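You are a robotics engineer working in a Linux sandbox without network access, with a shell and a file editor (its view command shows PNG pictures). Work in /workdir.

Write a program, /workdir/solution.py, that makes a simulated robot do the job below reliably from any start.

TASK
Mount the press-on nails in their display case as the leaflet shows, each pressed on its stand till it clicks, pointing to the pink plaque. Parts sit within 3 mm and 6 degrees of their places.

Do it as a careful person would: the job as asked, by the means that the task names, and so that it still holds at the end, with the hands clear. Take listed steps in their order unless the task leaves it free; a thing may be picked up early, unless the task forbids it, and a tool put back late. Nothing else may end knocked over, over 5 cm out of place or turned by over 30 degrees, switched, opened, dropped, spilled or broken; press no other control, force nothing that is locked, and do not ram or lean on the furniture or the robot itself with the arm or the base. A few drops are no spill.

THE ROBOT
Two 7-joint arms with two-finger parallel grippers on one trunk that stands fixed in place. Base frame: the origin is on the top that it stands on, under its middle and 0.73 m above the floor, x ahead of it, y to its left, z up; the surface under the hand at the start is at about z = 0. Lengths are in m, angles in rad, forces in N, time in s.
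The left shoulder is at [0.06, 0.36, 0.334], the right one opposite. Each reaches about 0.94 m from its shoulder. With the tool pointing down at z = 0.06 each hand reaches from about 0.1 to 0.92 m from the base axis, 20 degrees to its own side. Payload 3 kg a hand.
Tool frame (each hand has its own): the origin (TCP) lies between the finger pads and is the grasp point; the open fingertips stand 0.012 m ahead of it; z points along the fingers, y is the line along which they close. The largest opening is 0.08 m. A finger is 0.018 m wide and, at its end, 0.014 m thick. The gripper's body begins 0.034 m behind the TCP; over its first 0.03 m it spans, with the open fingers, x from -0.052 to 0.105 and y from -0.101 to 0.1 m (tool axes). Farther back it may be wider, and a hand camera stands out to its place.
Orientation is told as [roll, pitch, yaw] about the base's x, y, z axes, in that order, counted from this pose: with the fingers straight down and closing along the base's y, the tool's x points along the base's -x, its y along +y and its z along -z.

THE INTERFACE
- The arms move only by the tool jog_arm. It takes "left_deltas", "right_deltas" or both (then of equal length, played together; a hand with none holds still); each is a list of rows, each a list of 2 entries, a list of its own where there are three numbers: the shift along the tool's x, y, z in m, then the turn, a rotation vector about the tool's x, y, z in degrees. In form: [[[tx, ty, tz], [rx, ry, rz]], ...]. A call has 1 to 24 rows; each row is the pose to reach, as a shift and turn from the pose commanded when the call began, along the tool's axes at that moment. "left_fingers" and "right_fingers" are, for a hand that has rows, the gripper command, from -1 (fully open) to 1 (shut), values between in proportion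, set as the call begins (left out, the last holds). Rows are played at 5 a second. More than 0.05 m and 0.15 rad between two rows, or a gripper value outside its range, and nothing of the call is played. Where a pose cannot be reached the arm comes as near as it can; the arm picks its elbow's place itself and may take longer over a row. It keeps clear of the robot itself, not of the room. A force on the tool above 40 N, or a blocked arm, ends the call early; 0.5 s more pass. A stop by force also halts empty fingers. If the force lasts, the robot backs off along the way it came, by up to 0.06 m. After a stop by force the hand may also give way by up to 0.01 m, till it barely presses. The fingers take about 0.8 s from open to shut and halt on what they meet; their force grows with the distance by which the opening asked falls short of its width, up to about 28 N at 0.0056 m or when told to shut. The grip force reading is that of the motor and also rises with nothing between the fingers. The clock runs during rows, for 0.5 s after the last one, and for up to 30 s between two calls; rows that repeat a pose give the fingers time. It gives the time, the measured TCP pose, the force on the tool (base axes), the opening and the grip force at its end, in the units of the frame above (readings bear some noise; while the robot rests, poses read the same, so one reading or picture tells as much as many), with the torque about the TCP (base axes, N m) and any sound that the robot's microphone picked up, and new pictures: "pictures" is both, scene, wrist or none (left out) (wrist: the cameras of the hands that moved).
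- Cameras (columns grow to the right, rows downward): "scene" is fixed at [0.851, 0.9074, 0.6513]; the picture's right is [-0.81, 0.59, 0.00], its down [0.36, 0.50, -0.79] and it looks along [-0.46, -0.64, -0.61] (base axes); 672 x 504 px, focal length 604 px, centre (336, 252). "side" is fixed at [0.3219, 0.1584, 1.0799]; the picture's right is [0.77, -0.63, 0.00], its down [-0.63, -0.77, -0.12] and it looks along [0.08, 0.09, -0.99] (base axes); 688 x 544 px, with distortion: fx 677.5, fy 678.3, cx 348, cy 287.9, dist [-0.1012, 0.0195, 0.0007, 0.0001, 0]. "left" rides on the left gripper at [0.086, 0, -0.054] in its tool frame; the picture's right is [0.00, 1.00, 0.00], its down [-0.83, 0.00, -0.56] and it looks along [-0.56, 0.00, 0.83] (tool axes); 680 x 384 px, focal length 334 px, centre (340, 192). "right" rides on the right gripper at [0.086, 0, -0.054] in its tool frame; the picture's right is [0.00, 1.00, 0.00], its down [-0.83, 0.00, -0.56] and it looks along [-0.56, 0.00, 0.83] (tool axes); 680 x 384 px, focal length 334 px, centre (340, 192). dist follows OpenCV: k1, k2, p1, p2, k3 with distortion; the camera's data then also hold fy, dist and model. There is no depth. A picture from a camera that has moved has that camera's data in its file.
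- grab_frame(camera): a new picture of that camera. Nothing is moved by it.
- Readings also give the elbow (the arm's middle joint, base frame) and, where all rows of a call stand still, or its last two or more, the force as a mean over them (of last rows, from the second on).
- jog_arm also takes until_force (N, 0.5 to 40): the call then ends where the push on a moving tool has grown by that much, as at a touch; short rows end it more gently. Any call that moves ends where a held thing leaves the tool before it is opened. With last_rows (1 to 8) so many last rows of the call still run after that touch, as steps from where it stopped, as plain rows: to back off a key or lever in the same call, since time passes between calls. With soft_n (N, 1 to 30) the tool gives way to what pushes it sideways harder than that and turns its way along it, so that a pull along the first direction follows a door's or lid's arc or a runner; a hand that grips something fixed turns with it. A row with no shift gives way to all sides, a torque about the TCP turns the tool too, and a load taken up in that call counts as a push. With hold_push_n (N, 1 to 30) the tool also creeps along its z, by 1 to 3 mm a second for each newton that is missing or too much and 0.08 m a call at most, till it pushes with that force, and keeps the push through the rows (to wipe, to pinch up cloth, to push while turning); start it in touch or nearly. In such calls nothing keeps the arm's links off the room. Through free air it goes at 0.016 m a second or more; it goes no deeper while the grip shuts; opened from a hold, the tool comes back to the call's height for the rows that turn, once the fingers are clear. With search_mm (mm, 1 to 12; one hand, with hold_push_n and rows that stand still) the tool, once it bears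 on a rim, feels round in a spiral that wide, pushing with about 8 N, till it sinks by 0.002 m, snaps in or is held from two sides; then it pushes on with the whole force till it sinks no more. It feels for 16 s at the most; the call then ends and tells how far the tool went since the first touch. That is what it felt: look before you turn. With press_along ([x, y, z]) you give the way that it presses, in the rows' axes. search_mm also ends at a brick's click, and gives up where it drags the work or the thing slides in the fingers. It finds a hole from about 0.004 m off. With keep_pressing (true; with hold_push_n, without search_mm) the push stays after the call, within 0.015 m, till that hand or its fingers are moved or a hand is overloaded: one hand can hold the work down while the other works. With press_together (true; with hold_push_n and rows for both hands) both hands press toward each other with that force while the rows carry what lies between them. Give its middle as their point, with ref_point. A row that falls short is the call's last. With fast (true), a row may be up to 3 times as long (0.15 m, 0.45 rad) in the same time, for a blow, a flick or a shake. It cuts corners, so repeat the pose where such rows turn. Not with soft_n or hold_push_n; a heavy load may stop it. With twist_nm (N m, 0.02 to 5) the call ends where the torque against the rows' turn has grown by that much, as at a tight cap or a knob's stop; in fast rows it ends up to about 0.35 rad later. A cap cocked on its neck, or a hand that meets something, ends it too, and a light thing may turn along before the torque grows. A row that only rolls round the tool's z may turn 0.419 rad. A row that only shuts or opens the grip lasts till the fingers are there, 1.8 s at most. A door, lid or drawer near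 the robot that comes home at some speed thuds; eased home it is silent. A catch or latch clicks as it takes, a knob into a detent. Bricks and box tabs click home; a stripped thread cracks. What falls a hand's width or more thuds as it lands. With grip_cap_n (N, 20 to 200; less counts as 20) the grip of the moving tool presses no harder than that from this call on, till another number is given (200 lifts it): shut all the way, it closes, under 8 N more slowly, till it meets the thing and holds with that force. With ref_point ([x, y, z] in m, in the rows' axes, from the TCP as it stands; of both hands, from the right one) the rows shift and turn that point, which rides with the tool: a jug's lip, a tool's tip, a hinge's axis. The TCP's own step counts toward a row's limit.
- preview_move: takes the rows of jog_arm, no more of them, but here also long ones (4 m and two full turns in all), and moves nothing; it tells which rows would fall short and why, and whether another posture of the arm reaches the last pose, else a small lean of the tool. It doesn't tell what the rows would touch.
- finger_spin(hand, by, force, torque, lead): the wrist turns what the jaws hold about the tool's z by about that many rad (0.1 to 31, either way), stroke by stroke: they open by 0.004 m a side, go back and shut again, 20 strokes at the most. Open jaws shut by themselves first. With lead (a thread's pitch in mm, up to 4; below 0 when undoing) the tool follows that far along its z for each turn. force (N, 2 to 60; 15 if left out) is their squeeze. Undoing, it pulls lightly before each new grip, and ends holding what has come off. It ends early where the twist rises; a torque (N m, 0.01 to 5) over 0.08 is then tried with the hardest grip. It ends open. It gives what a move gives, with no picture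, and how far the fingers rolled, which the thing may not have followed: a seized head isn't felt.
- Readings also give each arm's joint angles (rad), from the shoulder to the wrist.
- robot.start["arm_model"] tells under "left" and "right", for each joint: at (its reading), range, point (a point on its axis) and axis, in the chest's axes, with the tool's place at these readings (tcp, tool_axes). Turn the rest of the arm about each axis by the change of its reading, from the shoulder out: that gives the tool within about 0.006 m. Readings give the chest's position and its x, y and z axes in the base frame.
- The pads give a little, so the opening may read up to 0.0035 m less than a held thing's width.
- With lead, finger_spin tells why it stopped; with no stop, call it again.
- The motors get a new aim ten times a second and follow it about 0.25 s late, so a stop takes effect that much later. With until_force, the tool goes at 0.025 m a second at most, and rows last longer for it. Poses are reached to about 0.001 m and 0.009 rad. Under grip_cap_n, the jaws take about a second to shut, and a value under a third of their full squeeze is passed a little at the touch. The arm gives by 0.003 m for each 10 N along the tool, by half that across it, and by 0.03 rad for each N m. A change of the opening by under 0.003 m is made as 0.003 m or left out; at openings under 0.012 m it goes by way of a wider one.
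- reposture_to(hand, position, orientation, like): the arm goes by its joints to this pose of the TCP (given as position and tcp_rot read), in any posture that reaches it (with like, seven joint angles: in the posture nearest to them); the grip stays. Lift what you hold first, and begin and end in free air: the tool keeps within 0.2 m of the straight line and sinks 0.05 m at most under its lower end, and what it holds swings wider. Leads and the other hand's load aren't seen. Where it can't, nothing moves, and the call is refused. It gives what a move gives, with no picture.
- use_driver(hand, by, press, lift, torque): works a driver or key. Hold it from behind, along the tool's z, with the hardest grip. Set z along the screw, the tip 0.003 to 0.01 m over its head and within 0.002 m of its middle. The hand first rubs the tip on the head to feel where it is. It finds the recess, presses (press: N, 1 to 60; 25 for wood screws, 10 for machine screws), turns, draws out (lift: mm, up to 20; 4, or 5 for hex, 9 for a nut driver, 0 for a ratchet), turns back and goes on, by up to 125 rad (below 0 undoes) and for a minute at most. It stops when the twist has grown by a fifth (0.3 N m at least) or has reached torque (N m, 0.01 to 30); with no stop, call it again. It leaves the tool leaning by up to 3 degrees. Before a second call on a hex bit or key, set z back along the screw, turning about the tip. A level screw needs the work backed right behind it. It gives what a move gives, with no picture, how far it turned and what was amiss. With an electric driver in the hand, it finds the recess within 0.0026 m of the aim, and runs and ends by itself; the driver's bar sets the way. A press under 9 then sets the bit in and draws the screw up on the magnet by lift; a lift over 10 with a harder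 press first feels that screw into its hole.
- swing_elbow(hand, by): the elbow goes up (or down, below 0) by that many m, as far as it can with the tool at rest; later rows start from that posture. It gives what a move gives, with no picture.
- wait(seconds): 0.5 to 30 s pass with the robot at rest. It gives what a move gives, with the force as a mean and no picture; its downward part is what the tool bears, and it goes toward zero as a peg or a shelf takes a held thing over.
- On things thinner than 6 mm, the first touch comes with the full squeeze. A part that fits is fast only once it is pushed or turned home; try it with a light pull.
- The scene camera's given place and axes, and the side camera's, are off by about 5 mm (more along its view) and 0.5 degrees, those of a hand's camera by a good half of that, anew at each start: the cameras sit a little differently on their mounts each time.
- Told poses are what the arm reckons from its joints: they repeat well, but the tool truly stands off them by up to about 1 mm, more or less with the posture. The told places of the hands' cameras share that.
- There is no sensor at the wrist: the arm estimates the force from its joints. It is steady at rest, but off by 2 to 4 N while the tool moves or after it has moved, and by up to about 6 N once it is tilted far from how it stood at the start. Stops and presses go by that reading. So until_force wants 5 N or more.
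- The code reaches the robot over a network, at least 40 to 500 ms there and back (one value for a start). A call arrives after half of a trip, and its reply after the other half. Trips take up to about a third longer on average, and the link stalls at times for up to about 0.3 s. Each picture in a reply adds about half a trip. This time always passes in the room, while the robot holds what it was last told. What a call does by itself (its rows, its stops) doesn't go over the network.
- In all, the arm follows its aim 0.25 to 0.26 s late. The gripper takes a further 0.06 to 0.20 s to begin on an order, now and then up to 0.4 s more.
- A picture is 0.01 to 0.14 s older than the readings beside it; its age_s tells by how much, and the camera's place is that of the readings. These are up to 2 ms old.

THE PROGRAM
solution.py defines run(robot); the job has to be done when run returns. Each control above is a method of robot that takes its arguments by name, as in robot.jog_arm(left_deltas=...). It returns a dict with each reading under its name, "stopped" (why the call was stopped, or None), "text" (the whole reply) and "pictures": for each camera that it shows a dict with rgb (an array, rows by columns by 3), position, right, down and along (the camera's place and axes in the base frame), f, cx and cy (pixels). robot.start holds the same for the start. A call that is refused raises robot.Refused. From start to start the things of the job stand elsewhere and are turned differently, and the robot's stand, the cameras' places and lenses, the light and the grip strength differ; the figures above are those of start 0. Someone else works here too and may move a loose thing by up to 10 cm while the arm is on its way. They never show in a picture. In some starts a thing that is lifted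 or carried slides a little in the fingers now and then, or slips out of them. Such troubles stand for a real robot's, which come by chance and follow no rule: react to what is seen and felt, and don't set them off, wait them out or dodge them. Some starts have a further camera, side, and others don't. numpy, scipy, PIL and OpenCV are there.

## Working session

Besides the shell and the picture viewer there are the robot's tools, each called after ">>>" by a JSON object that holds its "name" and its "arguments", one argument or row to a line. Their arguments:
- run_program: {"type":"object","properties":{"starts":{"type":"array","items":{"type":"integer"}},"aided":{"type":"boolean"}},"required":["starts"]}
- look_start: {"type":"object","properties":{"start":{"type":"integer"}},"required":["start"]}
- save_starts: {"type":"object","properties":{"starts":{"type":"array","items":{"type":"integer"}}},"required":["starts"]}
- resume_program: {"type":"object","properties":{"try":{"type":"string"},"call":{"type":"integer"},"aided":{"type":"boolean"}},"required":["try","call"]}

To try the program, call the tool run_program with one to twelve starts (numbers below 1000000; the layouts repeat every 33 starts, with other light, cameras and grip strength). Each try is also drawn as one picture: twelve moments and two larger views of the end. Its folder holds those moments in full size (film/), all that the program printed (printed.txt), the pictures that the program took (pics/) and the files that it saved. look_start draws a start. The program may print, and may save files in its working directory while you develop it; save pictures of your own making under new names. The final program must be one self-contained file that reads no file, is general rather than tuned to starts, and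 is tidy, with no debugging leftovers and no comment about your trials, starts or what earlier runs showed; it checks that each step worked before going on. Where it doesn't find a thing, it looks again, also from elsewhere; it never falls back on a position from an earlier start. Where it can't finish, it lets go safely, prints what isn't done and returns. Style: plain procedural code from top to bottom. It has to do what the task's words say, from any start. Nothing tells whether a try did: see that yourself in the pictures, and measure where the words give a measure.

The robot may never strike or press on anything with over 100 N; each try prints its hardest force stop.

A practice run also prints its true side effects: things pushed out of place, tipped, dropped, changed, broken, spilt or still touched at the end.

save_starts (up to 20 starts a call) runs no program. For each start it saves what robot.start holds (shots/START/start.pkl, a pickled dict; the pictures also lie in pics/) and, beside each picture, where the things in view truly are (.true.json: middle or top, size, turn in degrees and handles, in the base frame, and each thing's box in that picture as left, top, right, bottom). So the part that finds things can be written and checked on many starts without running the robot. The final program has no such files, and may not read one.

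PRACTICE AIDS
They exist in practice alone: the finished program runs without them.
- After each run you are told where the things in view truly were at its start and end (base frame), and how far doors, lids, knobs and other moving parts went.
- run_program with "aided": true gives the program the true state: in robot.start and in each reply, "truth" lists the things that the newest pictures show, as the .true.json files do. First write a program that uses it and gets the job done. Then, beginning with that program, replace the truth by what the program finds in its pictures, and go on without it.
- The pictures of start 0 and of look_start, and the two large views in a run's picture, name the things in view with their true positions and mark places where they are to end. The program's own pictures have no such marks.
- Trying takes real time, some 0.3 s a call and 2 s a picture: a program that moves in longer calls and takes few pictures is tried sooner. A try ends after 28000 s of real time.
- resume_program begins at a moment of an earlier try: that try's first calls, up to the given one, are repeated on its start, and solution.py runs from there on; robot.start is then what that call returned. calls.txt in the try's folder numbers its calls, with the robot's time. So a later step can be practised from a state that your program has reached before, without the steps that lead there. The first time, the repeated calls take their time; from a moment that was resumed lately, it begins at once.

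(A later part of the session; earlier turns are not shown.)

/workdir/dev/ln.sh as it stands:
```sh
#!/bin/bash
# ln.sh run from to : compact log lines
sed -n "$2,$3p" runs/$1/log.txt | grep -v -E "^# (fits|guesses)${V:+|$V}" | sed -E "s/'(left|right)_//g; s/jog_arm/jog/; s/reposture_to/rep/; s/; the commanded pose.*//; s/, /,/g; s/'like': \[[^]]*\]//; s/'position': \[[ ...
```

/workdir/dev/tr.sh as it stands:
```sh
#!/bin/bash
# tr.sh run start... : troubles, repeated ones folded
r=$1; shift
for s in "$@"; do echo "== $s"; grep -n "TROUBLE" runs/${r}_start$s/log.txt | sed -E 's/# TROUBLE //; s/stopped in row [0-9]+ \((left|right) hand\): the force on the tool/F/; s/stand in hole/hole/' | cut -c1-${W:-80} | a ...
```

>>> {"name": "run_program", "arguments": {
  "starts": [508,509,510,511,512,513,514,515,516,517,518,519],
  "aided": true
}}

```text
start 508: the program ran to its end; ended at 657 s after 396 calls; force stops 0; side effects: none; picture: runs/052_start508/film.png
truly, at the start (base frame, m): nail display base middle [0.346, 0.247, 0.011], turned -136.0 degrees; nail stand middle [0.494, 0.365, 0.023], turned -130.0 degrees; nail stand middle [0.238, 0.283, 0.023], turned 176.0 degrees; nail stand middle [0.545, 0.406, 0.023], turned 39.0 degrees; nail stand middle [0.301, 0.329, 0.023], turned 111.0 degrees; nail stand middle [0.352, 0.362, 0.023], turned -56.0 degrees; clear cover middle [0.502, 0.195, 0.034], turned 64.0 degrees; red nail tip middle [0.144, 0.127, 0.03], turned -156.0 degrees; blue nail tip middle [0.052, 0.185, 0.03], turned -156.0 degrees; white nail tip middle [0.126, 0.214, 0.03], turned 24.0 degrees; purple nail tip middle [0.106, 0.107, 0.03], turned 24.0 degrees; green nail tip middle [0.088, 0.201, 0.031], turned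 -156.0 degrees; leaflet middle [0.607, 0.016, 0.133], turned -137.0 degrees
truly, at the end (base frame, m): nail display base middle [0.346, 0.247, 0.011], turned -136.0 degrees; nail stand middle [0.291, 0.195, 0.037], turned 77.0 degrees; nail stand middle [0.347, 0.247, 0.037], turned 116.0 degrees; nail stand middle [0.319, 0.221, 0.037], turned -80.0 degrees; nail stand middle [0.374, 0.274, 0.037], turned -70.0 degrees; nail stand middle [0.401, 0.3, 0.037], turned -117.0 degrees; clear cover middle [0.346, 0.248, 0.048], turned 44.0 degrees; red nail tip middle [0.4, 0.302, 0.058], turned -135.0 degrees; blue nail tip middle [0.373, 0.276, 0.058], turned -136.0 degrees; white nail tip middle [0.346, 0.249, 0.058], turned -135.0 degrees; purple nail tip middle [0.318, 0.222, 0.058], turned -135.0 degrees; green nail tip middle [0.29, 0.196, 0.058], turned -136.0 degrees; nail drying block middle [0.137, 0.125, 0.016], turned -180.0 degrees; leaflet middle [0.607, 0.016, 0.133], turned -137.0 degrees
calls 396 pics 90 real 991 cpu 76

start 509: the program ran to its end; ended at 663 s after 388 calls; force stops 0; side effects: none; picture: runs/052_start509/film.png
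truly, at the start (base frame, m): nail display base middle [0.343, 0.179, 0.011], turned 48.0 degrees; nail stand middle [0.513, 0.278, 0.023], turned -30.0 degrees; nail stand middle [0.381, 0.356, 0.023], turned 75.0 degrees; nail stand middle [0.443, 0.436, 0.023], turned 158.0 degrees; nail stand middle [0.312, 0.324, 0.023], turned -103.0 degrees; nail stand middle [0.501, 0.418, 0.023], turned -94.0 degrees; clear cover middle [0.53, 0.148, 0.034], turned 55.0 degrees; red nail tip middle [0.213, 0.029, 0.03], turned -139.0 degrees; blue nail tip middle [0.107, 0.057, 0.03], turned -139.0 degrees; white nail tip middle [0.17, 0.106, 0.03], turned 41.0 degrees; purple nail tip middle [0.182, -0.002, 0.03], turned 41.0 degrees; green nail tip middle [0.137, 0.083, 0.031], turned -139.0 degrees; leaflet middle [0.665, 0.055, 0.133], turned -135.0 degrees; nail drying block middle [0.171, 0.044, 0.016], turned -139.0 degrees
truly, at the end (base frame, m): nail display base middle [0.351, 0.177, 0.011], turned 51.0 degrees; nail stand middle [0.351, 0.177, 0.037], turned -170.0 degrees; nail stand middle [0.328, 0.147, 0.037], turned -98.0 degrees; nail stand middle [0.375, 0.206, 0.037], turned 89.0 degrees; nail stand middle [0.303, 0.118, 0.037], turned -82.0 degrees; nail stand middle [0.398, 0.236, 0.037], turned 2.0 degrees; clear cover middle [0.351, 0.177, 0.048], turned -129.0 degrees; red nail tip middle [0.305, 0.117, 0.058], turned 51.0 degrees; blue nail tip middle [0.329, 0.146, 0.058], turned 52.0 degrees; white nail tip middle [0.353, 0.176, 0.058], turned 52.0 degrees; purple nail tip middle [0.377, 0.205, 0.058], turned 49.0 degrees; green nail tip middle [0.399, 0.235, 0.058], turned 52.0 degrees; nail drying block middle [0.21, 0.041, 0.016],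 turned -162.0 degrees; nail polish bottle middle [0.265, -0.47, 0.037], turned -149.0 degrees; leaflet middle [0.665, 0.055, 0.133], turned -135.0 degrees; nail polish bottle middle [0.209, -0.576, 0.037], turned -128.0 degrees
calls 388 pics 86 real 970 cpu 69

start 510: the program ran to its end; ended at 723 s after 397 calls; force stops 0; side effects: none; picture: runs/052_start510/film.png
truly, at the start (base frame, m): nail display base middle [0.365, -0.272, 0.011], turned 24.0 degrees; nail stand middle [0.202, -0.326, 0.023], turned -155.0 degrees; nail stand middle [0.205, -0.083, 0.023], turned -158.0 degrees; nail stand middle [0.512, -0.202, 0.023], turned -75.0 degrees; nail stand middle [0.153, -0.167, 0.023], turned -20.0 degrees; nail stand middle [0.124, -0.237, 0.023], turned -74.0 degrees; clear cover middle [0.304, -0.118, 0.034], turned 56.0 degrees; red nail tip middle [0.575, -0.304, 0.03], turned -35.0 degrees; blue nail tip middle [0.574, -0.413, 0.03], turned -35.0 degrees; white nail tip middle [0.511, -0.364, 0.03], turned 145.0 degrees; purple nail tip middle [0.613, -0.326, 0.03], turned 145.0 degrees; green nail tip middle [0.542, -0.39, 0.031], turned -35.0 degrees; leaflet middle [0.579, 0.036, 0.133], turned -36.0 degrees; nail drying block middle [0.571, -0.348, 0.016], turned -35.0 degrees
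truly, at the end (base frame, m): nail display base middle [0.393, -0.244, 0.011], turned 48.0 degrees; nail stand middle [0.418, -0.216, 0.037], turned -152.0 degrees; nail stand middle [0.393, -0.244, 0.037], turned -81.0 degrees; nail stand middle [0.342, -0.3, 0.037], turned 48.0 degrees; nail stand middle [0.367, -0.272, 0.037], turned -17.0 degrees; nail stand middle [0.443, -0.187, 0.037], turned -113.0 degrees; clear cover middle [0.393, -0.244, 0.048], turned 48.0 degrees; red nail tip middle [0.343, -0.302, 0.058], turned 48.0 degrees; blue nail tip middle [0.368, -0.273, 0.058], turned 48.0 degrees; white nail tip middle [0.394, -0.245, 0.058], turned 49.0 degrees; purple nail tip middle [0.419, -0.217, 0.058], turned 47.0 degrees; green nail tip middle [0.444, -0.188, 0.058], turned 47.0 degrees; nail drying block middle [0.571, -0.348, 0.016], turned -35.0 degrees; leaflet middle [0.579, 0.036, 0.133], turned -36.0 degrees
calls 397 pics 82 real 1047 cpu 111

start 511: the program ran to its end; ended at 677 s after 391 calls; force stops 0; side effects: none; picture: runs/052_start511/film.png
truly, at the start (base frame, m): nail display base middle [0.363, -0.196, 0.011], turned -127.0 degrees; nail stand middle [0.22, -0.172, 0.023], turned -147.0 degrees; nail stand middle [0.311, -0.107, 0.023], turned -79.0 degrees; nail stand middle [0.123, -0.06, 0.023], turned 92.0 degrees; nail stand middle [0.169, -0.324, 0.023], turned 39.0 degrees; nail stand middle [0.092, -0.114, 0.023], turned -102.0 degrees; clear cover middle [0.588, -0.258, 0.034], turned -41.0 degrees; red nail tip middle [0.475, -0.438, 0.03], turned -59.0 degrees; blue nail tip middle [0.429, -0.537, 0.03], turned -59.0 degrees; white nail tip middle [0.391, -0.467, 0.03], turned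 121.0 degrees; purple nail tip middle [0.5, -0.474, 0.03], turned 121.0 degrees; green nail tip middle [0.409, -0.503, 0.031], turned -59.0 degrees; leaflet middle [0.618, 0.033, 0.133], turned -54.0 degrees; nail drying block middle [0.453, -0.476, 0.016], turned -59.0 degrees
truly, at the end (base frame, m): nail display base middle [0.363, -0.196, 0.011], turned -127.0 degrees; nail stand middle [0.386, -0.166, 0.037], turned 131.0 degrees; nail stand middle [0.409, -0.135, 0.037], turned 93.0 degrees; nail stand middle [0.363, -0.196, 0.037], turned -70.0 degrees; nail stand middle [0.317, -0.256, 0.037], turned -42.0 degrees; nail stand middle [0.341, -0.226, 0.037], turned 11.0 degrees; clear cover middle [0.363, -0.196, 0.048], turned 53.0 degrees; red nail tip middle [0.408, -0.134, 0.058], turned -128.0 degrees; blue nail tip middle [0.384, -0.165, 0.058], turned -127.0 degrees; white nail tip middle [0.361, -0.195, 0.058], turned -126.0 degrees; purple nail tip middle [0.339, -0.225, 0.058], turned -127.0 degrees; green nail tip middle [0.316, -0.255, 0.058], turned -128.0 degrees; nail polish bottle middle [0.371, 0.414, 0.037], turned -41.0 degrees; nail polish bottle middle [0.265, 0.47, 0.037], turned -37.0 degrees; nail drying block middle [0.453, -0.476, 0.016], turned -59.0 degrees; leaflet middle [0.618, 0.033, 0.133], turned -54.0 degrees
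calls 391 pics 86 real 949 cpu 91

start 512: the program ran to its end; ended at 752 s after 411 calls; force stops 0; side effects: none; picture: runs/052_start512/film.png
truly, at the start (base frame, m): nail display base middle [0.431, 0.36, 0.011], turned 139.0 degrees; nail stand middle [0.256, 0.307, 0.023], turned 56.0 degrees; nail stand middle [0.503, 0.548, 0.023], turned -152.0 degrees; nail stand middle [0.25, 0.244, 0.023], turned 61.0 degrees; nail stand middle [0.464, 0.064, 0.023], turned 128.0 degrees; nail stand middle [0.366, 0.146, 0.023], turned -38.0 degrees; clear cover middle [0.623, 0.246, 0.034], turned -153.0 degrees; red nail tip middle [0.154, 0.096, 0.03], turned -154.0 degrees; blue nail tip middle [0.058, 0.149, 0.03], turned -154.0 degrees; white nail tip middle [0.132, 0.181, 0.03], turned 26.0 degrees; purple nail tip middle [0.116, 0.073, 0.03], turned 26.0 degrees; green nail tip middle [0.094, 0.166, 0.031], turned -154.0 degrees; leaflet middle [0.61, -0.038, 0.133], turned -140.0 degrees
truly, at the end (base frame, m): nail display base middle [0.43, 0.321, 0.011], turned 139.0 degrees; nail stand middle [0.373, 0.371, 0.037], turned 43.0 degrees; nail stand middle [0.431, 0.321, 0.037], turned -28.0 degrees; nail stand middle [0.459, 0.295, 0.037], turned 105.0 degrees; nail stand middle [0.401, 0.345, 0.037], turned -59.0 degrees; nail stand middle [0.487, 0.27, 0.037], turned -35.0 degrees; clear cover middle [0.43, 0.321, 0.048], turned -41.0 degrees; red nail tip middle [0.488, 0.272, 0.058], turned 138.0 degrees; blue nail tip middle [0.46, 0.296, 0.058], turned 139.0 degrees; white nail tip middle [0.432, 0.322, 0.058], turned 138.0 degrees; purple nail tip middle [0.402, 0.347, 0.058], turned 138.0 degrees; green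 nail tip middle [0.374, 0.372, 0.058], turned 140.0 degrees; nail polish bottle middle [0.265, -0.47, 0.037], turned -149.0 degrees; nail drying block middle [0.156, 0.122, 0.016], turned -130.0 degrees; leaflet middle [0.61, -0.038, 0.133], turned -140.0 degrees; nail polish bottle middle [0.209, -0.576, 0.037], turned -128.0 degrees
calls 411 pics 92 real 1098 cpu 82

start 513: the program ran to its end; ended at 1076 s after 611 calls; force stops 0; side effects: none; picture: runs/052_start513/film.png
truly, at the start (base frame, m): nail display base middle [0.253, -0.256, 0.011], turned 134.0 degrees; nail stand middle [0.414, -0.22, 0.023], turned -145.0 degrees; nail stand middle [0.331, -0.213, 0.023], turned -21.0 degrees; nail stand middle [0.218, -0.401, 0.023], turned 120.0 degrees; nail stand middle [0.027, -0.183, 0.023], turned 121.0 degrees; nail stand middle [0.2, -0.05, 0.023], turned -9.0 degrees; clear cover middle [0.538, -0.205, 0.034], turned -36.0 degrees; red nail tip middle [0.485, -0.333, 0.03], turned -55.0 degrees; blue nail tip middle [0.447, -0.436, 0.03], turned -55.0 degrees; white nail tip middle [0.404, -0.368, 0.03], turned 125.0 degrees; purple nail tip middle [0.513, -0.367, 0.03], turned 125.0 degrees; green nail tip middle [0.424, -0.403, 0.031], turned -55.0 degrees; leaflet middle [0.585, -0.008, 0.133], turned -47.0 degrees; nail drying block middle [0.466, -0.373, 0.016], turned -55.0 degrees
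truly, at the end (base frame, m): nail display base middle [0.276, -0.229, 0.011], turned 123.0 degrees; nail stand middle [0.277, -0.229, 0.037], turned -39.0 degrees; nail stand middle [0.318, -0.293, 0.037], turned -153.0 degrees; nail stand middle [0.235, -0.166, 0.037], turned -123.0 degrees; nail stand middle [0.256, -0.197, 0.037], turned 0.0 degrees; nail stand middle [0.297, -0.261, 0.037], turned -169.0 degrees; clear cover middle [0.278, -0.231, 0.052], turned -57.0 degrees; red nail tip middle [0.32, -0.292, 0.058], turned 122.0 degrees; blue nail tip middle [0.298, -0.26, 0.058], turned 125.0 degrees; white nail tip middle [0.278, -0.228, 0.058], turned 123.0 degrees; purple nail tip middle [0.257, -0.196, 0.058], turned 123.0 degrees; green nail tip middle [0.237, -0.165, 0.058], turned 123.0 degrees; nail drying block middle [0.467, -0.332, 0.016], turned -79.0 degrees; leaflet middle [0.585, -0.008, 0.133], turned -47.0 degrees
calls 611 pics 128 real 1388 cpu 102

start 514: the program ran to its end; ended at 1282 s after 634 calls; force stops 0; side effects: none; picture: runs/052_start514/film.png
truly, at the start (base frame, m): nail display base middle [0.249, -0.185, 0.011], turned 5.0 degrees; nail stand middle [0.134, -0.004, 0.023], turned 14.0 degrees; nail stand middle [0.329, 0.053, 0.023], turned 53.0 degrees; nail stand middle [0.073, -0.162, 0.023], turned -8.0 degrees; nail stand middle [0.197, 0.077, 0.023], turned 146.0 degrees; nail stand middle [0.149, 0.118, 0.023], turned -98.0 degrees; clear cover middle [0.415, -0.113, 0.034], turned -43.0 degrees; red nail tip middle [0.387, -0.364, 0.03], turned -60.0 degrees; blue nail tip middle [0.339, -0.462, 0.03], turned -60.0 degrees; white nail tip middle [0.303, -0.391, 0.03],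 turned 120.0 degrees; purple nail tip middle [0.412, -0.4, 0.03], turned 120.0 degrees; green nail tip middle [0.32, -0.427, 0.031], turned -60.0 degrees; leaflet middle [0.559, 0.1, 0.133], turned -39.0 degrees; nail drying block middle [0.365, -0.402, 0.016], turned -60.0 degrees
truly, at the end (base frame, m): nail display base middle [0.301, -0.207, 0.011], turned -20.0 degrees; nail stand middle [0.301, -0.208, 0.037], turned 82.0 degrees; nail stand middle [0.23, -0.182, 0.037], turned -86.0 degrees; nail stand middle [0.266, -0.194, 0.037], turned 80.0 degrees; nail stand middle [0.337, -0.219, 0.037], turned 142.0 degrees; nail stand middle [0.373, -0.233, 0.037], turned -45.0 degrees; clear cover middle [0.302, -0.208, 0.048], turned -20.0 degrees; red nail tip middle [0.229, -0.184, 0.058], turned -19.0 degrees; blue nail tip middle [0.265, -0.196, 0.058], turned -20.0 degrees; white nail tip middle [0.3, -0.209, 0.058], turned -20.0 degrees; purple nail tip middle [0.336, -0.221, 0.058], turned -20.0 degrees; green nail tip middle [0.373, -0.235, 0.058], turned -20.0 degrees; nail drying block middle [0.365, -0.402, 0.016], turned -60.0 degrees; leaflet middle [0.559, 0.1, 0.133], turned -39.0 degrees
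calls 634 pics 144 real 1629 cpu 160

start 515: the program ran to its end; ended at 921 s after 534 calls; force stops 0; side effects: none; picture: runs/052_start515/film.png
truly, at the start (base frame, m): nail display base middle [0.249, 0.347, 0.011], turned 36.0 degrees; nail stand middle [0.34, 0.467, 0.023], turned -6.0 degrees; nail stand middle [0.239, 0.49, 0.023], turned -158.0 degrees; nail stand middle [0.382, 0.44, 0.023], turned -6.0 degrees; nail stand middle [0.48, 0.453, 0.023], turned -95.0 degrees; nail stand middle [0.393, 0.189, 0.023], turned 150.0 degrees; clear cover middle [0.503, 0.214, 0.034], turned -52.0 degrees; red nail tip middle [0.245, 0.024, 0.03], turned -166.0 degrees; blue nail tip middle [0.163, 0.097, 0.03], turned -166.0 degrees; white nail tip middle [0.242, 0.112, 0.03], turned 14.0 degrees; purple nail tip middle [0.203, 0.01, 0.03], turned 14.0 degrees; green nail tip middle [0.202, 0.106, 0.031], turned -166.0 degrees; leaflet middle [0.623, -0.01, 0.133], turned -133.0 degrees
truly, at the end (base frame, m): nail display base middle [0.301, 0.264, 0.011], turned 55.0 degrees; nail stand middle [0.301, 0.264, 0.037], turned 4.0 degrees; nail stand middle [0.344, 0.327, 0.037], turned -88.0 degrees; nail stand middle [0.28, 0.233, 0.037], turned 4.0 degrees; nail stand middle [0.323, 0.295, 0.037], turned -27.0 degrees; nail stand middle [0.258, 0.202, 0.037], turned 14.0 degrees; clear cover middle [0.302, 0.264, 0.048], turned 55.0 degrees; red nail tip middle [0.26, 0.201, 0.058], turned 58.0 degrees; blue nail tip middle [0.281, 0.232, 0.058], turned 55.0 degrees; white nail tip middle [0.303, 0.263, 0.058], turned 55.0 degrees; purple nail tip middle [0.324, 0.294, 0.058], turned 56.0 degrees; green nail tip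 middle [0.346, 0.326, 0.058], turned 55.0 degrees; nail drying block middle [0.215, 0.058, 0.016], turned -165.0 degrees; leaflet middle [0.623, -0.01, 0.133], turned -133.0 degrees
calls 534 pics 130 real 1290 cpu 124

start 516: the program ran to its end; ended at 1080 s after 536 calls; force stops 0; side effects: none; picture: runs/052_start516/film.png
truly, at the start (base frame, m): nail display base middle [0.153, -0.173, 0.011], turned -105.0 degrees; nail stand middle [0.459, -0.267, 0.023], turned 110.0 degrees; nail stand middle [0.322, -0.168, 0.023], turned -41.0 degrees; nail stand middle [0.286, -0.217, 0.023], turned 36.0 degrees; nail stand middle [0.205, 0.022, 0.023], turned 154.0 degrees; nail stand middle [0.116, 0.076, 0.023], turned -114.0 degrees; clear cover middle [0.432, -0.111, 0.034], turned -5.0 degrees; red nail tip middle [0.46, -0.416, 0.03], turned -73.0 degrees; blue nail tip middle [0.392, -0.502, 0.03], turned -73.0 degrees; white nail tip middle [0.372, -0.424, 0.03], turned 107.0 degrees; purple nail tip middle [0.477, -0.458, 0.03], turned 107.0 degrees; green nail tip middle [0.381, -0.463, 0.031], turned -73.0 degrees; leaflet middle [0.649, 0.029, 0.133], turned -47.0 degrees; nail drying block middle [0.43, -0.449, 0.016], turned -73.0 degrees
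truly, at the end (base frame, m): nail display base middle [0.182, -0.145, 0.011], turned -81.0 degrees; nail stand middle [0.182, -0.145, 0.037], turned 30.0 degrees; nail stand middle [0.188, -0.182, 0.037], turned 178.0 degrees; nail stand middle [0.176, -0.108, 0.037], turned 90.0 degrees; nail stand middle [0.171, -0.069, 0.037], turned 60.0 degrees; nail stand middle [0.194, -0.22, 0.037], turned -95.0 degrees; clear cover middle [0.182, -0.144, 0.048], turned -81.0 degrees; red nail tip middle [0.169, -0.07, 0.058], turned -81.0 degrees; blue nail tip middle [0.175, -0.108, 0.058], turned -84.0 degrees; white nail tip middle [0.181, -0.145, 0.058], turned -79.0 degrees; purple nail tip middle [0.186, -0.183, 0.058], turned -82.0 degrees; green nail tip middle [0.192, -0.221, 0.058], turned -80.0 degrees; nail drying block middle [0.432, -0.407, 0.016], turned -97.0 degrees
calls 536 pics 120 real 1393 cpu 101

start 517: the program ran to its end; ended at 838 s after 454 calls; force stops 0; side effects: none; picture: runs/052_start517/film.png
truly, at the start (base frame, m): nail display base middle [0.283, -0.225, 0.011], turned 139.0 degrees; nail stand middle [0.128, -0.172, 0.023], turned -17.0 degrees; nail stand middle [0.273, -0.362, 0.023], turned -130.0 degrees; nail stand middle [0.461, -0.381, 0.023], turned 53.0 degrees; nail stand middle [0.03, -0.142, 0.023], turned -7.0 degrees; nail stand middle [0.223, -0.047, 0.023], turned -143.0 degrees; clear cover middle [0.385, -0.078, 0.034], turned -167.0 degrees; red nail tip middle [0.577, -0.267, 0.03], turned -42.0 degrees; blue nail tip middle [0.563, -0.376, 0.03], turned -42.0 degrees; white nail tip middle [0.506, -0.319, 0.03], turned 138.0 degrees; purple nail tip middle [0.612, -0.294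, 0.03], turned 138.0 degrees; green nail tip middle [0.533, -0.349, 0.031], turned -42.0 degrees; leaflet middle [0.617, 0.026, 0.133], turned -44.0 degrees; nail drying block middle [0.568, -0.31, 0.016], turned -42.0 degrees
truly, at the end (base frame, m): nail display base middle [0.227, -0.17, 0.011], turned 139.0 degrees; nail stand middle [0.284, -0.22, 0.037], turned -117.0 degrees; nail stand middle [0.227, -0.17, 0.037], turned -6.0 degrees; nail stand middle [0.17, -0.12, 0.037], turned 101.0 degrees; nail stand middle [0.198, -0.145, 0.037], turned -154.0 degrees; nail stand middle [0.256, -0.195, 0.037], turned -33.0 degrees; clear cover middle [0.227, -0.17, 0.048], turned -41.0 degrees; red nail tip middle [0.285, -0.219, 0.058], turned 139.0 degrees; blue nail tip middle [0.257, -0.194, 0.058], turned 136.0 degrees; white nail tip middle [0.228, -0.169, 0.058], turned 139.0 degrees; purple nail tip middle [0.199, -0.144, 0.058], turned 138.0 degrees; green nail tip middle [0.171, -0.118, 0.058], turned 138.0 degrees; nail drying block middle [0.526, -0.311, 0.016], turned -41.0 degrees; leaflet middle [0.617, 0.026, 0.133], turned -44.0 degrees
calls 454 pics 95 real 1168 cpu 92

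start 518: the program ran to its end; ended at 848 s after 487 calls; force stops 0; side effects: none; picture: runs/052_start518/film.png
truly, at the start (base frame, m): nail display base middle [0.288, 0.355, 0.011], turned -25.0 degrees; nail stand middle [0.423, 0.45, 0.023], turned 83.0 degrees; nail stand middle [0.479, 0.431, 0.023], turned 16.0 degrees; nail stand middle [0.454, 0.35, 0.023], turned -22.0 degrees; nail stand middle [0.609, 0.431, 0.023], turned -50.0 degrees; nail stand middle [0.505, 0.546, 0.023], turned -39.0 degrees; clear cover middle [0.602, 0.24, 0.034], turned 66.0 degrees; red nail tip middle [0.344, 0.033, 0.03], turned -107.0 degrees; blue nail tip middle [0.24, 0.0, 0.03], turned -107.0 degrees; white nail tip middle [0.266, 0.075, 0.03], turned 73.0 degrees; purple nail tip middle [0.334, -0.01, 0.03], turned 73.0 degrees; green nail tip middle [0.251, 0.038, 0.031], turned -107.0 degrees; leaflet middle [0.704, 0.043, 0.133], turned -136.0 degrees; nail drying block middle [0.301, 0.023, 0.016], turned -107.0 degrees
truly, at the end (base frame, m): nail display base middle [0.323, 0.355, 0.011], turned -44.0 degrees; nail stand middle [0.323, 0.356, 0.037], turned 53.0 degrees; nail stand middle [0.295, 0.383, 0.037], turned 33.0 degrees; nail stand middle [0.268, 0.408, 0.037], turned 56.0 degrees; nail stand middle [0.377, 0.303, 0.037], turned -126.0 degrees; nail stand middle [0.35, 0.329, 0.037], turned -99.0 degrees; clear cover middle [0.322, 0.356, 0.048], turned 136.0 degrees; red nail tip middle [0.267, 0.407, 0.058], turned -45.0 degrees; blue nail tip middle [0.294, 0.381, 0.058], turned -45.0 degrees; white nail tip middle [0.321, 0.355, 0.058], turned -44.0 degrees; purple nail tip middle [0.349, 0.328, 0.058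], turned -40.0 degrees; green nail tip middle [0.376, 0.302, 0.058], turned -45.0 degrees; nail polish bottle middle [0.301, -0.435, 0.037], turned -149.0 degrees; nail drying block middle [0.301, 0.023, 0.016], turned -107.0 degrees; nail polish bottle middle [0.244, -0.541, 0.037], turned -128.0 degrees
calls 487 pics 108 real 1184 cpu 111

start 519: the program ran to its end; ended at 1378 s after 787 calls; force stops 1, the hardest at 40 N; side effects: none; picture: runs/052_start519/film.png
truly, at the start (base frame, m): nail display base middle [0.359, 0.228, 0.011], turned -125.0 degrees; nail stand middle [0.373, 0.504, 0.023], turned 95.0 degrees; nail stand middle [0.531, 0.46, 0.023], turned 62.0 degrees; nail stand middle [0.243, 0.263, 0.023], turned -2.0 degrees; nail stand middle [0.449, 0.465, 0.023], turned -140.0 degrees; nail stand middle [0.487, 0.361, 0.023], turned -150.0 degrees; clear cover middle [0.552, 0.242, 0.034], turned 35.0 degrees; red nail tip middle [0.235, 0.037, 0.03], turned -147.0 degrees; blue nail tip middle [0.134, 0.079, 0.03], turned -147.0 degrees; white nail tip middle [0.203, 0.119, 0.03], turned 33.0 degrees; purple nail tip middle [0.2, 0.01, 0.03], turned 33.0 degrees; green nail tip middle [0.167, 0.1, 0.031], turned -147.0 degrees; leaflet middle [0.593, 0.022, 0.133], turned -130.0 degrees
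truly, at the end (base frame, m): nail display base middle [0.359, 0.228, 0.011], turned -125.0 degrees; nail stand middle [0.337, 0.197, 0.037], turned -59.0 degrees; nail stand middle [0.316, 0.166, 0.037], turned -92.0 degrees; nail stand middle [0.381, 0.26, 0.037], turned 67.0 degrees; nail stand middle [0.359, 0.228, 0.037], turned -141.0 degrees; nail stand middle [0.403, 0.291, 0.037], turned -115.0 degrees; clear cover middle [0.36, 0.229, 0.048], turned -125.0 degrees; red nail tip middle [0.401, 0.292, 0.058], turned -126.0 degrees; blue nail tip middle [0.38, 0.261, 0.058], turned -124.0 degrees; white nail tip middle [0.358, 0.229, 0.058], turned -126.0 degrees; purple nail tip middle [0.336, 0.198, 0.058], turned -126.0 degrees; green nail tip middle [0.315, 0.166, 0.058], turned -126.0 degrees; leaflet middle [0.593, 0.022, 0.133], turned -130.0 degrees; nail drying block middle [0.195, 0.017, 0.016], turned -159.0 degrees
calls 787 pics 161 real 1774 cpu 113
```

```bash
cd /workdir && n=$(wc -l < runs/052_start513/log.txt); W=190 dev/ln.sh 052_start513 $((n-52)) $n; W=70 M=700 dev/tr.sh 052 508 509 510 511 512 513 514 515 516 517 518 519 | head -40
```

```text
586 picture 123 right
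# confirm base 0.70 moved [0.2 0.0 -0.2 -0.0 -0.0 -0.1] | err 1.6 -0.1 6.2 yaw 0 tilt 0 T 0
# placed red 0.86 [-0.3 0.0 -0.0 -0.0 -0.0 -1.2] | err 0.6 0.1 -0.4 yaw 1 tilt 0 T 0
# placed blue 0.85 [-0.1 0.5 -0.1 0.0 -0.0 2.7] | err 1.9 -0.1 -0.3 yaw -2 tilt 0 T 0
# placed white 0.67 [0.0 -0.1 -0.1 -0.0 -0.0 -1.2] | err 1.1 -0.2 -0.3 yaw 0 tilt 0 T 0
# placed purple 0.83 [0.2 0.2 -0.1 0.0 0.0 -0.3] | err 1.4 -0.3 -0.2 yaw 0 tilt 0 T 0
# placed green 0.38 [0.1 -0.2 -0.0 0.0 -0.0 -0.7] | err 0.7 0.5 -0.1 yaw 0 tilt 0 T 0
# plan cover left cost 0.6 lean -0.00
587 rep r {} [0.3382,-0.371,0.1779] [0.079,0.466,-0.014] F [-0.9,0.1,0.5] w 0.0799
588 rep r {} [0.1935,-0.837,0.2895] [0.007,0.004,-0.497] F [0.8,0.2,-0.8] w 0.0799
589 rep l {} [0.2956,-0.1089,0.4362] [0.016,0.003,-1.206] F [0.9,0.4,0.6] w 0.0197
590 rep l {} [0.5377,-0.2031,0.1452] [0.0,0.004,-0.632] F [-0.5,0.7,1.5] w 0.0197
591 jog l {(2,[[0.0,0.0,0.0]),fingers': -0.9} [0.5378,-0.2031,0.1455] [0.0,0.002,-0.632] F [-0.4,0.1,1.3] w 0.0759
592 picture 124 left
# confirm cover 0.69 moved [1.2 -1.5 -0.0 -0.0 -0.0 0.2] | err -0.2 -0.0 -0.1 yaw 0 tilt 0 T 0
593 jog l {(5,[[-0.0012,-0.0015,0.055]),uf: 12} [0.538,-0.2051,0.0907] [0.0,0.002,-0.623] F [0.3,-1.3,2.9] w 0.0759
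594 picture 125 left
# confirm cover 0.83 moved [0.1 0.2 0.0 -0.0 -0.0 -0.0] | err 0.0 0.1 -0.1 yaw 0 tilt 0 T 0
595 jog l {(9,[[-0.0001,0.0002,0.035]),uf: 12} [0.5383,-0.2049,0.0561] [0.0,0.003,-0.623] F [1.4,0.2,0.2] w 0.0759
# before grip [0.2 -0.2 0.2 0.0 -0.2 0.1]
596 jog l {(2,[[0.0,0.0,0.0]),fingers': 1.0} [0.5383,-0.2048,0.0562] [0.002,0.003,-0.623] F [1.1,0.4,0.4] w 0.054
# after grip [0.2 -0.2 0.3 0.1 -0.2 0.1] 0.054 asked 0 holds
597 jog l {(5,[[-0.0,-0.0,-0.012])} [0.5384,-0.2046,0.0678] [0.0,0.003,-0.623] F [1.2,1.2,-0.6] w 0.054
598 jog l {(5,[[-0.0,-0.0,-0.078])} [0.538,-0.2045,0.1462] [0.0,0.003,-0.623] F [1.7,0.7,-2.4] w 0.054
599 jog l {(2,[[-0.0,-0.0,-0.0141])} [0.5377,-0.2045,0.1596] [0.002,0.003,-0.623] F [0.2,0.3,-0.3] w 0.054
# carry cost 0.0
600 rep l {} [0.2771,-0.2286,0.1595] [0.004,0.003,-0.993] F [1.1,0.9,0.5] w 0.054
601 picture 126 left
# in hand cover 0.59 0.69 moved [-0.0 -0.1 -0.3 -0.0 -0.1 0.0] | err 0.0 0.6 -1.1 yaw 0 tilt 0 T 0
# confirm base 0.37 moved [0.5 1.1 -0.2 0.0 -0.0 0.1] | err 0.4 -0.2 6.0 yaw 0 tilt 0 T 0
602 jog l {(3,[[0.0004,-0.001,0.0319]),uf: 12} [0.2766,-0.2296,0.1281] [0.001,0.003,-0.991] F [-0.4,0.0,-0.5] w 0.054
603 picture 127 left
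# in hand cover 0.56 0.53 moved [-1.6 -0.1 -0.9 -0.0 -0.9 -0.2] | err -1.7 1.3 -1.0 yaw -0 tilt 1 T 0
# confirm base 0.34 moved [-0.0 0.4 0.0 0.1 0.0 0.0] | err 0.1 -0.5 6.1 yaw 0 tilt 0 T 0
604 jog l {(10,[[-0.0026,-0.0003,0.0414]),uf: 8} [0.278,-0.2315,0.0862] [-0.004,0.017,-0.986] F [1.2,-1.1,-0.5] w 0.054
605 jog l {(4,[[-0.0001,0.0,0.0055]),uf: 8} [0.2777,-0.2317,0.0815] [-0.004,0.017,-0.986] F [-0.2,-0.9,-1.4] w 0.054
606 jog l {(11,[[-0.0003,0.0,0.0145]),uf: 5} [0.2781,-0.2317,0.0738] [0.0,0.03,-0.988] F [-0.1,0.5,0.8] w 0.054 ["F 
# lowered (0,0) [0.3 -0.2 3.2 0.0 -0.7 -0.1]
607 jog l {(2,[[0.0,0.0,0.0]),fingers': -0.55} [0.2782,-0.2317,0.0741] [-0.005,0.018,-0.988] F [-1.1,0.3,1.7] w 0.0621
608 jog l {(5,[[0.0006,0.0,-0.02])} [0.278,-0.2312,0.0944] [-0.005,0.018,-0.988] F [0.2,-0.2,-0.5] w 0.0621
609 jog l {(5,[[0.0021,0.0,-0.07])} [0.2774,-0.2301,0.1641] [-0.005,0.018,-0.988] F [0.2,0.6,1.6] w 0.0621
610 picture 128 left
# confirm base 0.24 moved [0.2 -0.4 0.2 0.0 0.0 -0.2] | err 0.3 -0.1 6.3 yaw -0 tilt 0 T 0
# placed cover 0.28 [0.2 0.7 0.0 -0.0 -0.0 -0.1] | err -1.6 2.0 -4.2 yaw -0 tilt 0 T 2
611 jog l {(3,[[0.0011,-0.0,-0.0362])} [0.2768,-0.2306,0.2004] [-0.005,0.018,-0.988] F [1.7,1.9,0.1] w 0.0621
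== 508
688:cover the green isn't in its place 
== 509
== 510
== 511
98:hole 1 the base isn't where it was | 293:hole 5 the left hand fell short: out of reach x4 | 338:hole 5 the right hand fell short: out of reach  x2
== 512
456:blue nail the blue isn't in its place 
== 513
591:white nail the white nail sits askew in the fingers | 748:purple nail the purple isn't in its place | 765:purple nail the white isn't in its place | 859:purple nail the purple isn't in its place | 1037:green nail the green isn't in its place 
== 514
91:hole 1 the base isn't where it was | 234:hole 3 the stand 1 slipped out of the fingers | 438:hole 5 the stand 3 slipped out of the fingers x3 | 563:hole 5 the right hand fell short: F changed by as much as was aske 
== 515
81:hole 1 the base isn't where it was | 139:hole 1 the stand 3 slipped out of the fingers | 381:red nail the red slipped out of the fingers | 419:red nail the fingers didn't get the red 
== 516
543:white nail the white slipped out of the fingers | 694:purple nail the purple isn't where it was | 872:green nail the green doesn't go in 
== 517
92:hole 1 the base isn't where it was 
== 518
494:blue nail the blue isn't in its place | 844:cover the cover slipped out of the fingers 
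== 519
226:hole 3 the stand 2 doesn't go in x2 | 276:hole 3 the stand 2 slipped out of the fingers | 358:hole 3 the stand 2 doesn't go in x2 | 806:white nail the white isn't in its place x3 | 1148:purple nail the purple nail sits askew in the fingers | 1230:purple nail the purple isn't in its place 
```

```bash
cd /workdir && for f in runs/0{39,4[089],5[0-2]}_*/log.txt; do awk -v f=$(basename $(dirname $f)) '/^# plan /{c=($3=="cover"); if(c) {s=""; l=$8}} c&&/^# lowered/{x=$0; sub(/.*\[/,"",x); split(x,a," "); s=s" "a[3]"/"a[6]} /^# placed cover/{x=$0; sub(/.*agreement /,"",x); split(x,a," "); e=$0; sub(/.*err/,"",e); sub(/yaw.*/,"",e); if(s!="") print f, l, s, "|", a[1], a[2], a[3], "|", e; s=""}' $f; done | sed 's/_start/:/' | cut -c1-110 | head -90
```

```text
039:16 -0.00  7.3/-0.3 6.8/0.1 0.4/0.1 | 0.05 [-0.3 0.3 |  0.7 0.9 -0.3 
039:21 -0.00  0.0/0.3 | 0.01 [0.0 0.1 |  -0.1 -0.1 -0.6 
039:24 -0.00  7.1/0.0 6.9/0.0 0.9/0.3 | 0.08 [-0.1 0.1 |  -0.1 -0.7 0.2 
039:27 -0.00  5.0/0.4 -0.7/-0.8 | 0.33 [0.8 -0.1 |  0.2 0.1 0.6 
040:1010 -0.00  0.7/0.1 | 0.32 [1.1 -0.5 |  0.8 0.6 0.1 
040:1011 -0.00  4.7/-0.6 3.4/-0.1 -0.0/0.4 | 0.51 [0.1 -0.2 |  0.9 0.3 0.5 
040:1013 -0.20  7.1/0.4 0.3/-0.2 | 0.38 [-0.0 -0.0 |  -1.0 0.0 0.3 
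040:1015 -0.20  7.0/-0.5 5.6/0.3 4.0/0.3 2.9/0.2 | 0.15 [0.6 0.7 |  0.2 0.4 -1.0 
040:1016 -0.00  -0.4/0.1 | 0.54 [-0.1 0.1 |  -1.0 -0.2 0.2 
040:1021 -0.00  5.1/0.0 4.1/-0.5 0.2/0.9 | 0.60 [0.0 -0.1 |  0.2 0.1 -0.0 
040:1022 -0.00  0.3/0.1 | 0.40 [0.5 -0.0 |  0.7 -0.3 0.2 
040:993 -0.45  6.7/-0.0 6.4/0.2 1.0/0.1 | 0.37 [0.9 0.3 |  -0.7 -0.4 -0.5 
040:994 -0.45  6.5/0.1 5.4/0.0 6.4/0.0 5.8/-0.3 6.2/0.0 5.6/0.0 5.4/0.0 6.4/0.1 6.4/0.1 5.2/-0.2 6.6/-0.2 5.4/
048:463 -0.00  -0.3/0.0 | 0.41 [-0.0 0.2 |  -1.6 -1.6 -0.3 
048:464 -0.00  5.0/-0.2 4.4/-0.3 1.5/0.9 | 0.75 [0.5 -0.3 |  -0.5 0.6 -0.9 
048:465 -0.45  6.2/-0.2 6.1/0.2 7.5/0.5 7.4/0.1 5.8/-0.6 6.3/-0.2 6.7/0.4 7.1/0.4 7.2/0.1 5.1/-0.6 6.9/-0.2 6.
048:470 -0.20  0.4/0.0 | 0.70 [-0.7 -0.6 |  -0.2 -0.7 0.4 
049:473 -0.00  -0.1/0.2 | 0.50 [0.2 0.3 |  -0.5 0.2 0.1 
049:474 -0.00  7.1/0.2 7.2/0.1 3.6/-0.3 3.6/0.2 7.1/0.8 2.0/-0.2 | 0.41 [-0.7 -0.4 |  -1.2 0.0 0.1 
049:476 -0.00  0.2/0.2 | 0.65 [0.8 0.3 |  0.4 -0.4 -0.6 
049:477 -0.00  6.5/-0.0 -0.6/0.2 | 0.14 [-0.3 -0.2 |  -0.5 0.3 0.9 
049:478 -0.00  -0.1/-0.0 | 0.74 [-0.3 0.1 |  0.3 -0.3 0.3 
049:479 -0.00  0.9/-0.3 | 0.53 [-0.8 0.1 |  0.6 -0.2 -0.2 
049:480 -0.00  0.5/-0.1 | 0.33 [-0.2 0.1 |  1.2 -2.0 -0.2 
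049:481 -0.00  -0.0/0.2 | 0.35 [1.0 -0.1 |  0.8 -0.1 0.0 
049:483 -0.00  7.8/0.3 8.2/-0.2 8.8/-0.4 7.3/0.3 0.3/0.3 | 0.76 [0.8 0.3 |  0.8 1.2 -1.1 
050:484 -0.00  0.4/-0.2 | 0.45 [-0.3 -0.2 |  1.3 0.4 0.4 
050:485 -0.45  6.7/0.3 7.3/0.3 6.3/0.3 6.7/0.2 6.8/0.2 7.3/0.3 0.9/0.3 | 0.29 [0.6 -0.1 |  0.7 0.6 0.0 
050:486 -0.00  -1.2/0.3 | 0.32 [-0.7 -0.2 |  0.1 0.9 2.2 
050:487 -0.00  0.6/0.0 | 0.76 [0.2 0.6 |  -0.4 0.1 -0.3 
050:488 -0.00  7.0/-0.1 7.7/-0.1 0.4/0.2 | 0.54 [0.9 0.0 |  0.1 -0.6 -0.2 
050:489 -0.00  5.0/-0.0 5.0/0.2 4.9/0.1 5.0/-0.0 -2.4/0.1 | 0.19 [-1.5 0.4 |  0.1 -0.8 0.9 
050:491 -0.00  0.9/-0.1 | 0.44 [-0.1 -0.1 |  -0.2 0.5 -0.1 
050:492 -0.20  5.7/0.1 6.4/0.2 5.7/0.1 6.2/0.1 5.9/0.1 5.9/0.1 0.0/-0.1 | 0.51 [-1.1 0.4 |  1.3 -1.3 0.9 
050:493 -0.00  6.7/0.1 -0.1/0.1 | 0.45 [-0.2 -0.2 |  -0.1 -0.2 -0.1 
050:494 -0.00  7.4/0.1 5.5/0.7 0.9/0.1 | 0.57 [0.4 0.3 |  -0.4 -0.7 -0.6 
050:495 -0.00  0.6/0.1 | 0.57 [-0.2 -0.8 |  -0.0 -0.2 0.1 
051:496 0.25  5.7/-0.1 6.2/-0.1 6.5/-0.1 -0.4/0.2 | 0.34 [-1.1 0.5 |  -0.2 -0.0 0.4 
051:497 -0.00  7.0/-0.0 -0.1/0.1 | 0.53 [-0.8 0.2 |  1.0 -0.4 0.1 
051:499 -0.45  0.2/-0.1 | 0.22 [-0.4 0.2 |  -0.1 0.7 0.2 
051:500 -0.00  0.3/0.1 | 0.20 [0.3 0.0 |  0.5 0.4 0.3 
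051:501 -0.00  5.5/0.0 -1.0/-0.5 | 0.68 [-1.5 0.2 |  -0.5 -0.1 1.2 
051:502 -0.00  0.5/0.1 | 0.43 [-0.6 0.3 |  -0.0 0.4 -0.3 
051:503 -0.00  0.5/-0.2 | 0.49 [-0.9 -0.4 |  0.3 0.2 0.1 
051:504 -0.20  0.6/0.4 | 0.21 [3.7 0.2 |  -0.3 -0.7 0.1 
051:505 0.25  5.6/-0.1 4.6/-0.1 6.2/0.0 6.0/0.0 -1.3/-0.1 | 0.45 [0.0 0.5 |  1.1 -0.6 0.3 
051:506 -0.00  0.5/-0.1 | 0.49 [-0.5 0.0 |  0.5 -0.5 -0.3 
051:507 -0.00  6.7/0.2 7.6/-0.1 5.6/-0.2 6.6/0.3 1.3/-0.3 | 0.45 [-0.1 -0.2 |  -1.7 -0.1 0.9 
052:508 -0.00  -0.6/-0.1 | 0.24 [-1.2 -0.2 |  0.3 -1.1 0.5 
052:509 -0.00  7.0/0.1 6.0/0.4 0.3/-0.0 | 0.32 [0.2 0.1 |  0.0 -1.2 0.3 
052:510 -0.00  4.2/-0.7 6.0/0.3 4.8/-0.2 6.9/0.0 5.7/-0.2 6.2/0.2 0.4/-0.5 | 0.54 [-0.5 0.1 |  -0.1 0.7 0.3 
052:511 -0.00  0.5/0.1 | 0.77 [0.3 -0.0 |  0.5 0.2 -0.8 
052:512 -0.00  0.3/-0.6 | 0.58 [-1.3 0.1 |  -0.9 0.2 0.7 
052:513 -0.00  3.2/-0.7 | 0.28 [0.2 0.7 |  -1.6 2.0 -4.2 
052:514 -0.00  6.8/-0.1 6.6/-0.1 6.7/-0.1 6.7/0.1 4.1/1.2 6.7/-0.6 4.5/0.3 6.5/-0.8 0.9/0.2 | 0.57 [-1.0 0.5 |
052:515 -0.00  0.4/0.1 | 0.39 [0.2 0.1 |  -0.7 -0.4 -0.2 
052:516 -0.00  -1.0/0.2 | 0.63 [0.0 -0.7 |  -0.1 -1.3 0.5 
052:517 -0.00  6.5/0.1 6.1/-0.3 -0.5/0.5 | 0.40 [-0.7 -0.2 |  -0.9 0.0 0.4 
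052:518 -0.20  6.7/-0.2 7.5/0.2 0.7/0.1 | 0.46 [-6.0 -0.0 |  0.7 -0.5 0.9 
052:519 -0.00  -0.5/0.4 | 0.38 [-0.7 0.6 |  -0.5 -0.4 1.4 
```

```bash
cd /workdir && python3 - <<'E'
import cv2,glob,numpy as np
def last(r,k=-1):
    f=sorted((f for f in glob.glob('runs/%s/pics/*.png'%r) if '/000_' not in f),key=lambda f:int(f.split('/')[-1].split('_')[0])); return cv2.imread(f[k])
im=np.vstack([np.hstack([last('052_start513',-2),last('052_start513')]),np.hstack([last('052_start511'),last('052_start518')])])
cv2.imwrite('/tmp/v.png',(255*(im/255)**.8).astype('uint8'))
E
```

```text
(no output)
```

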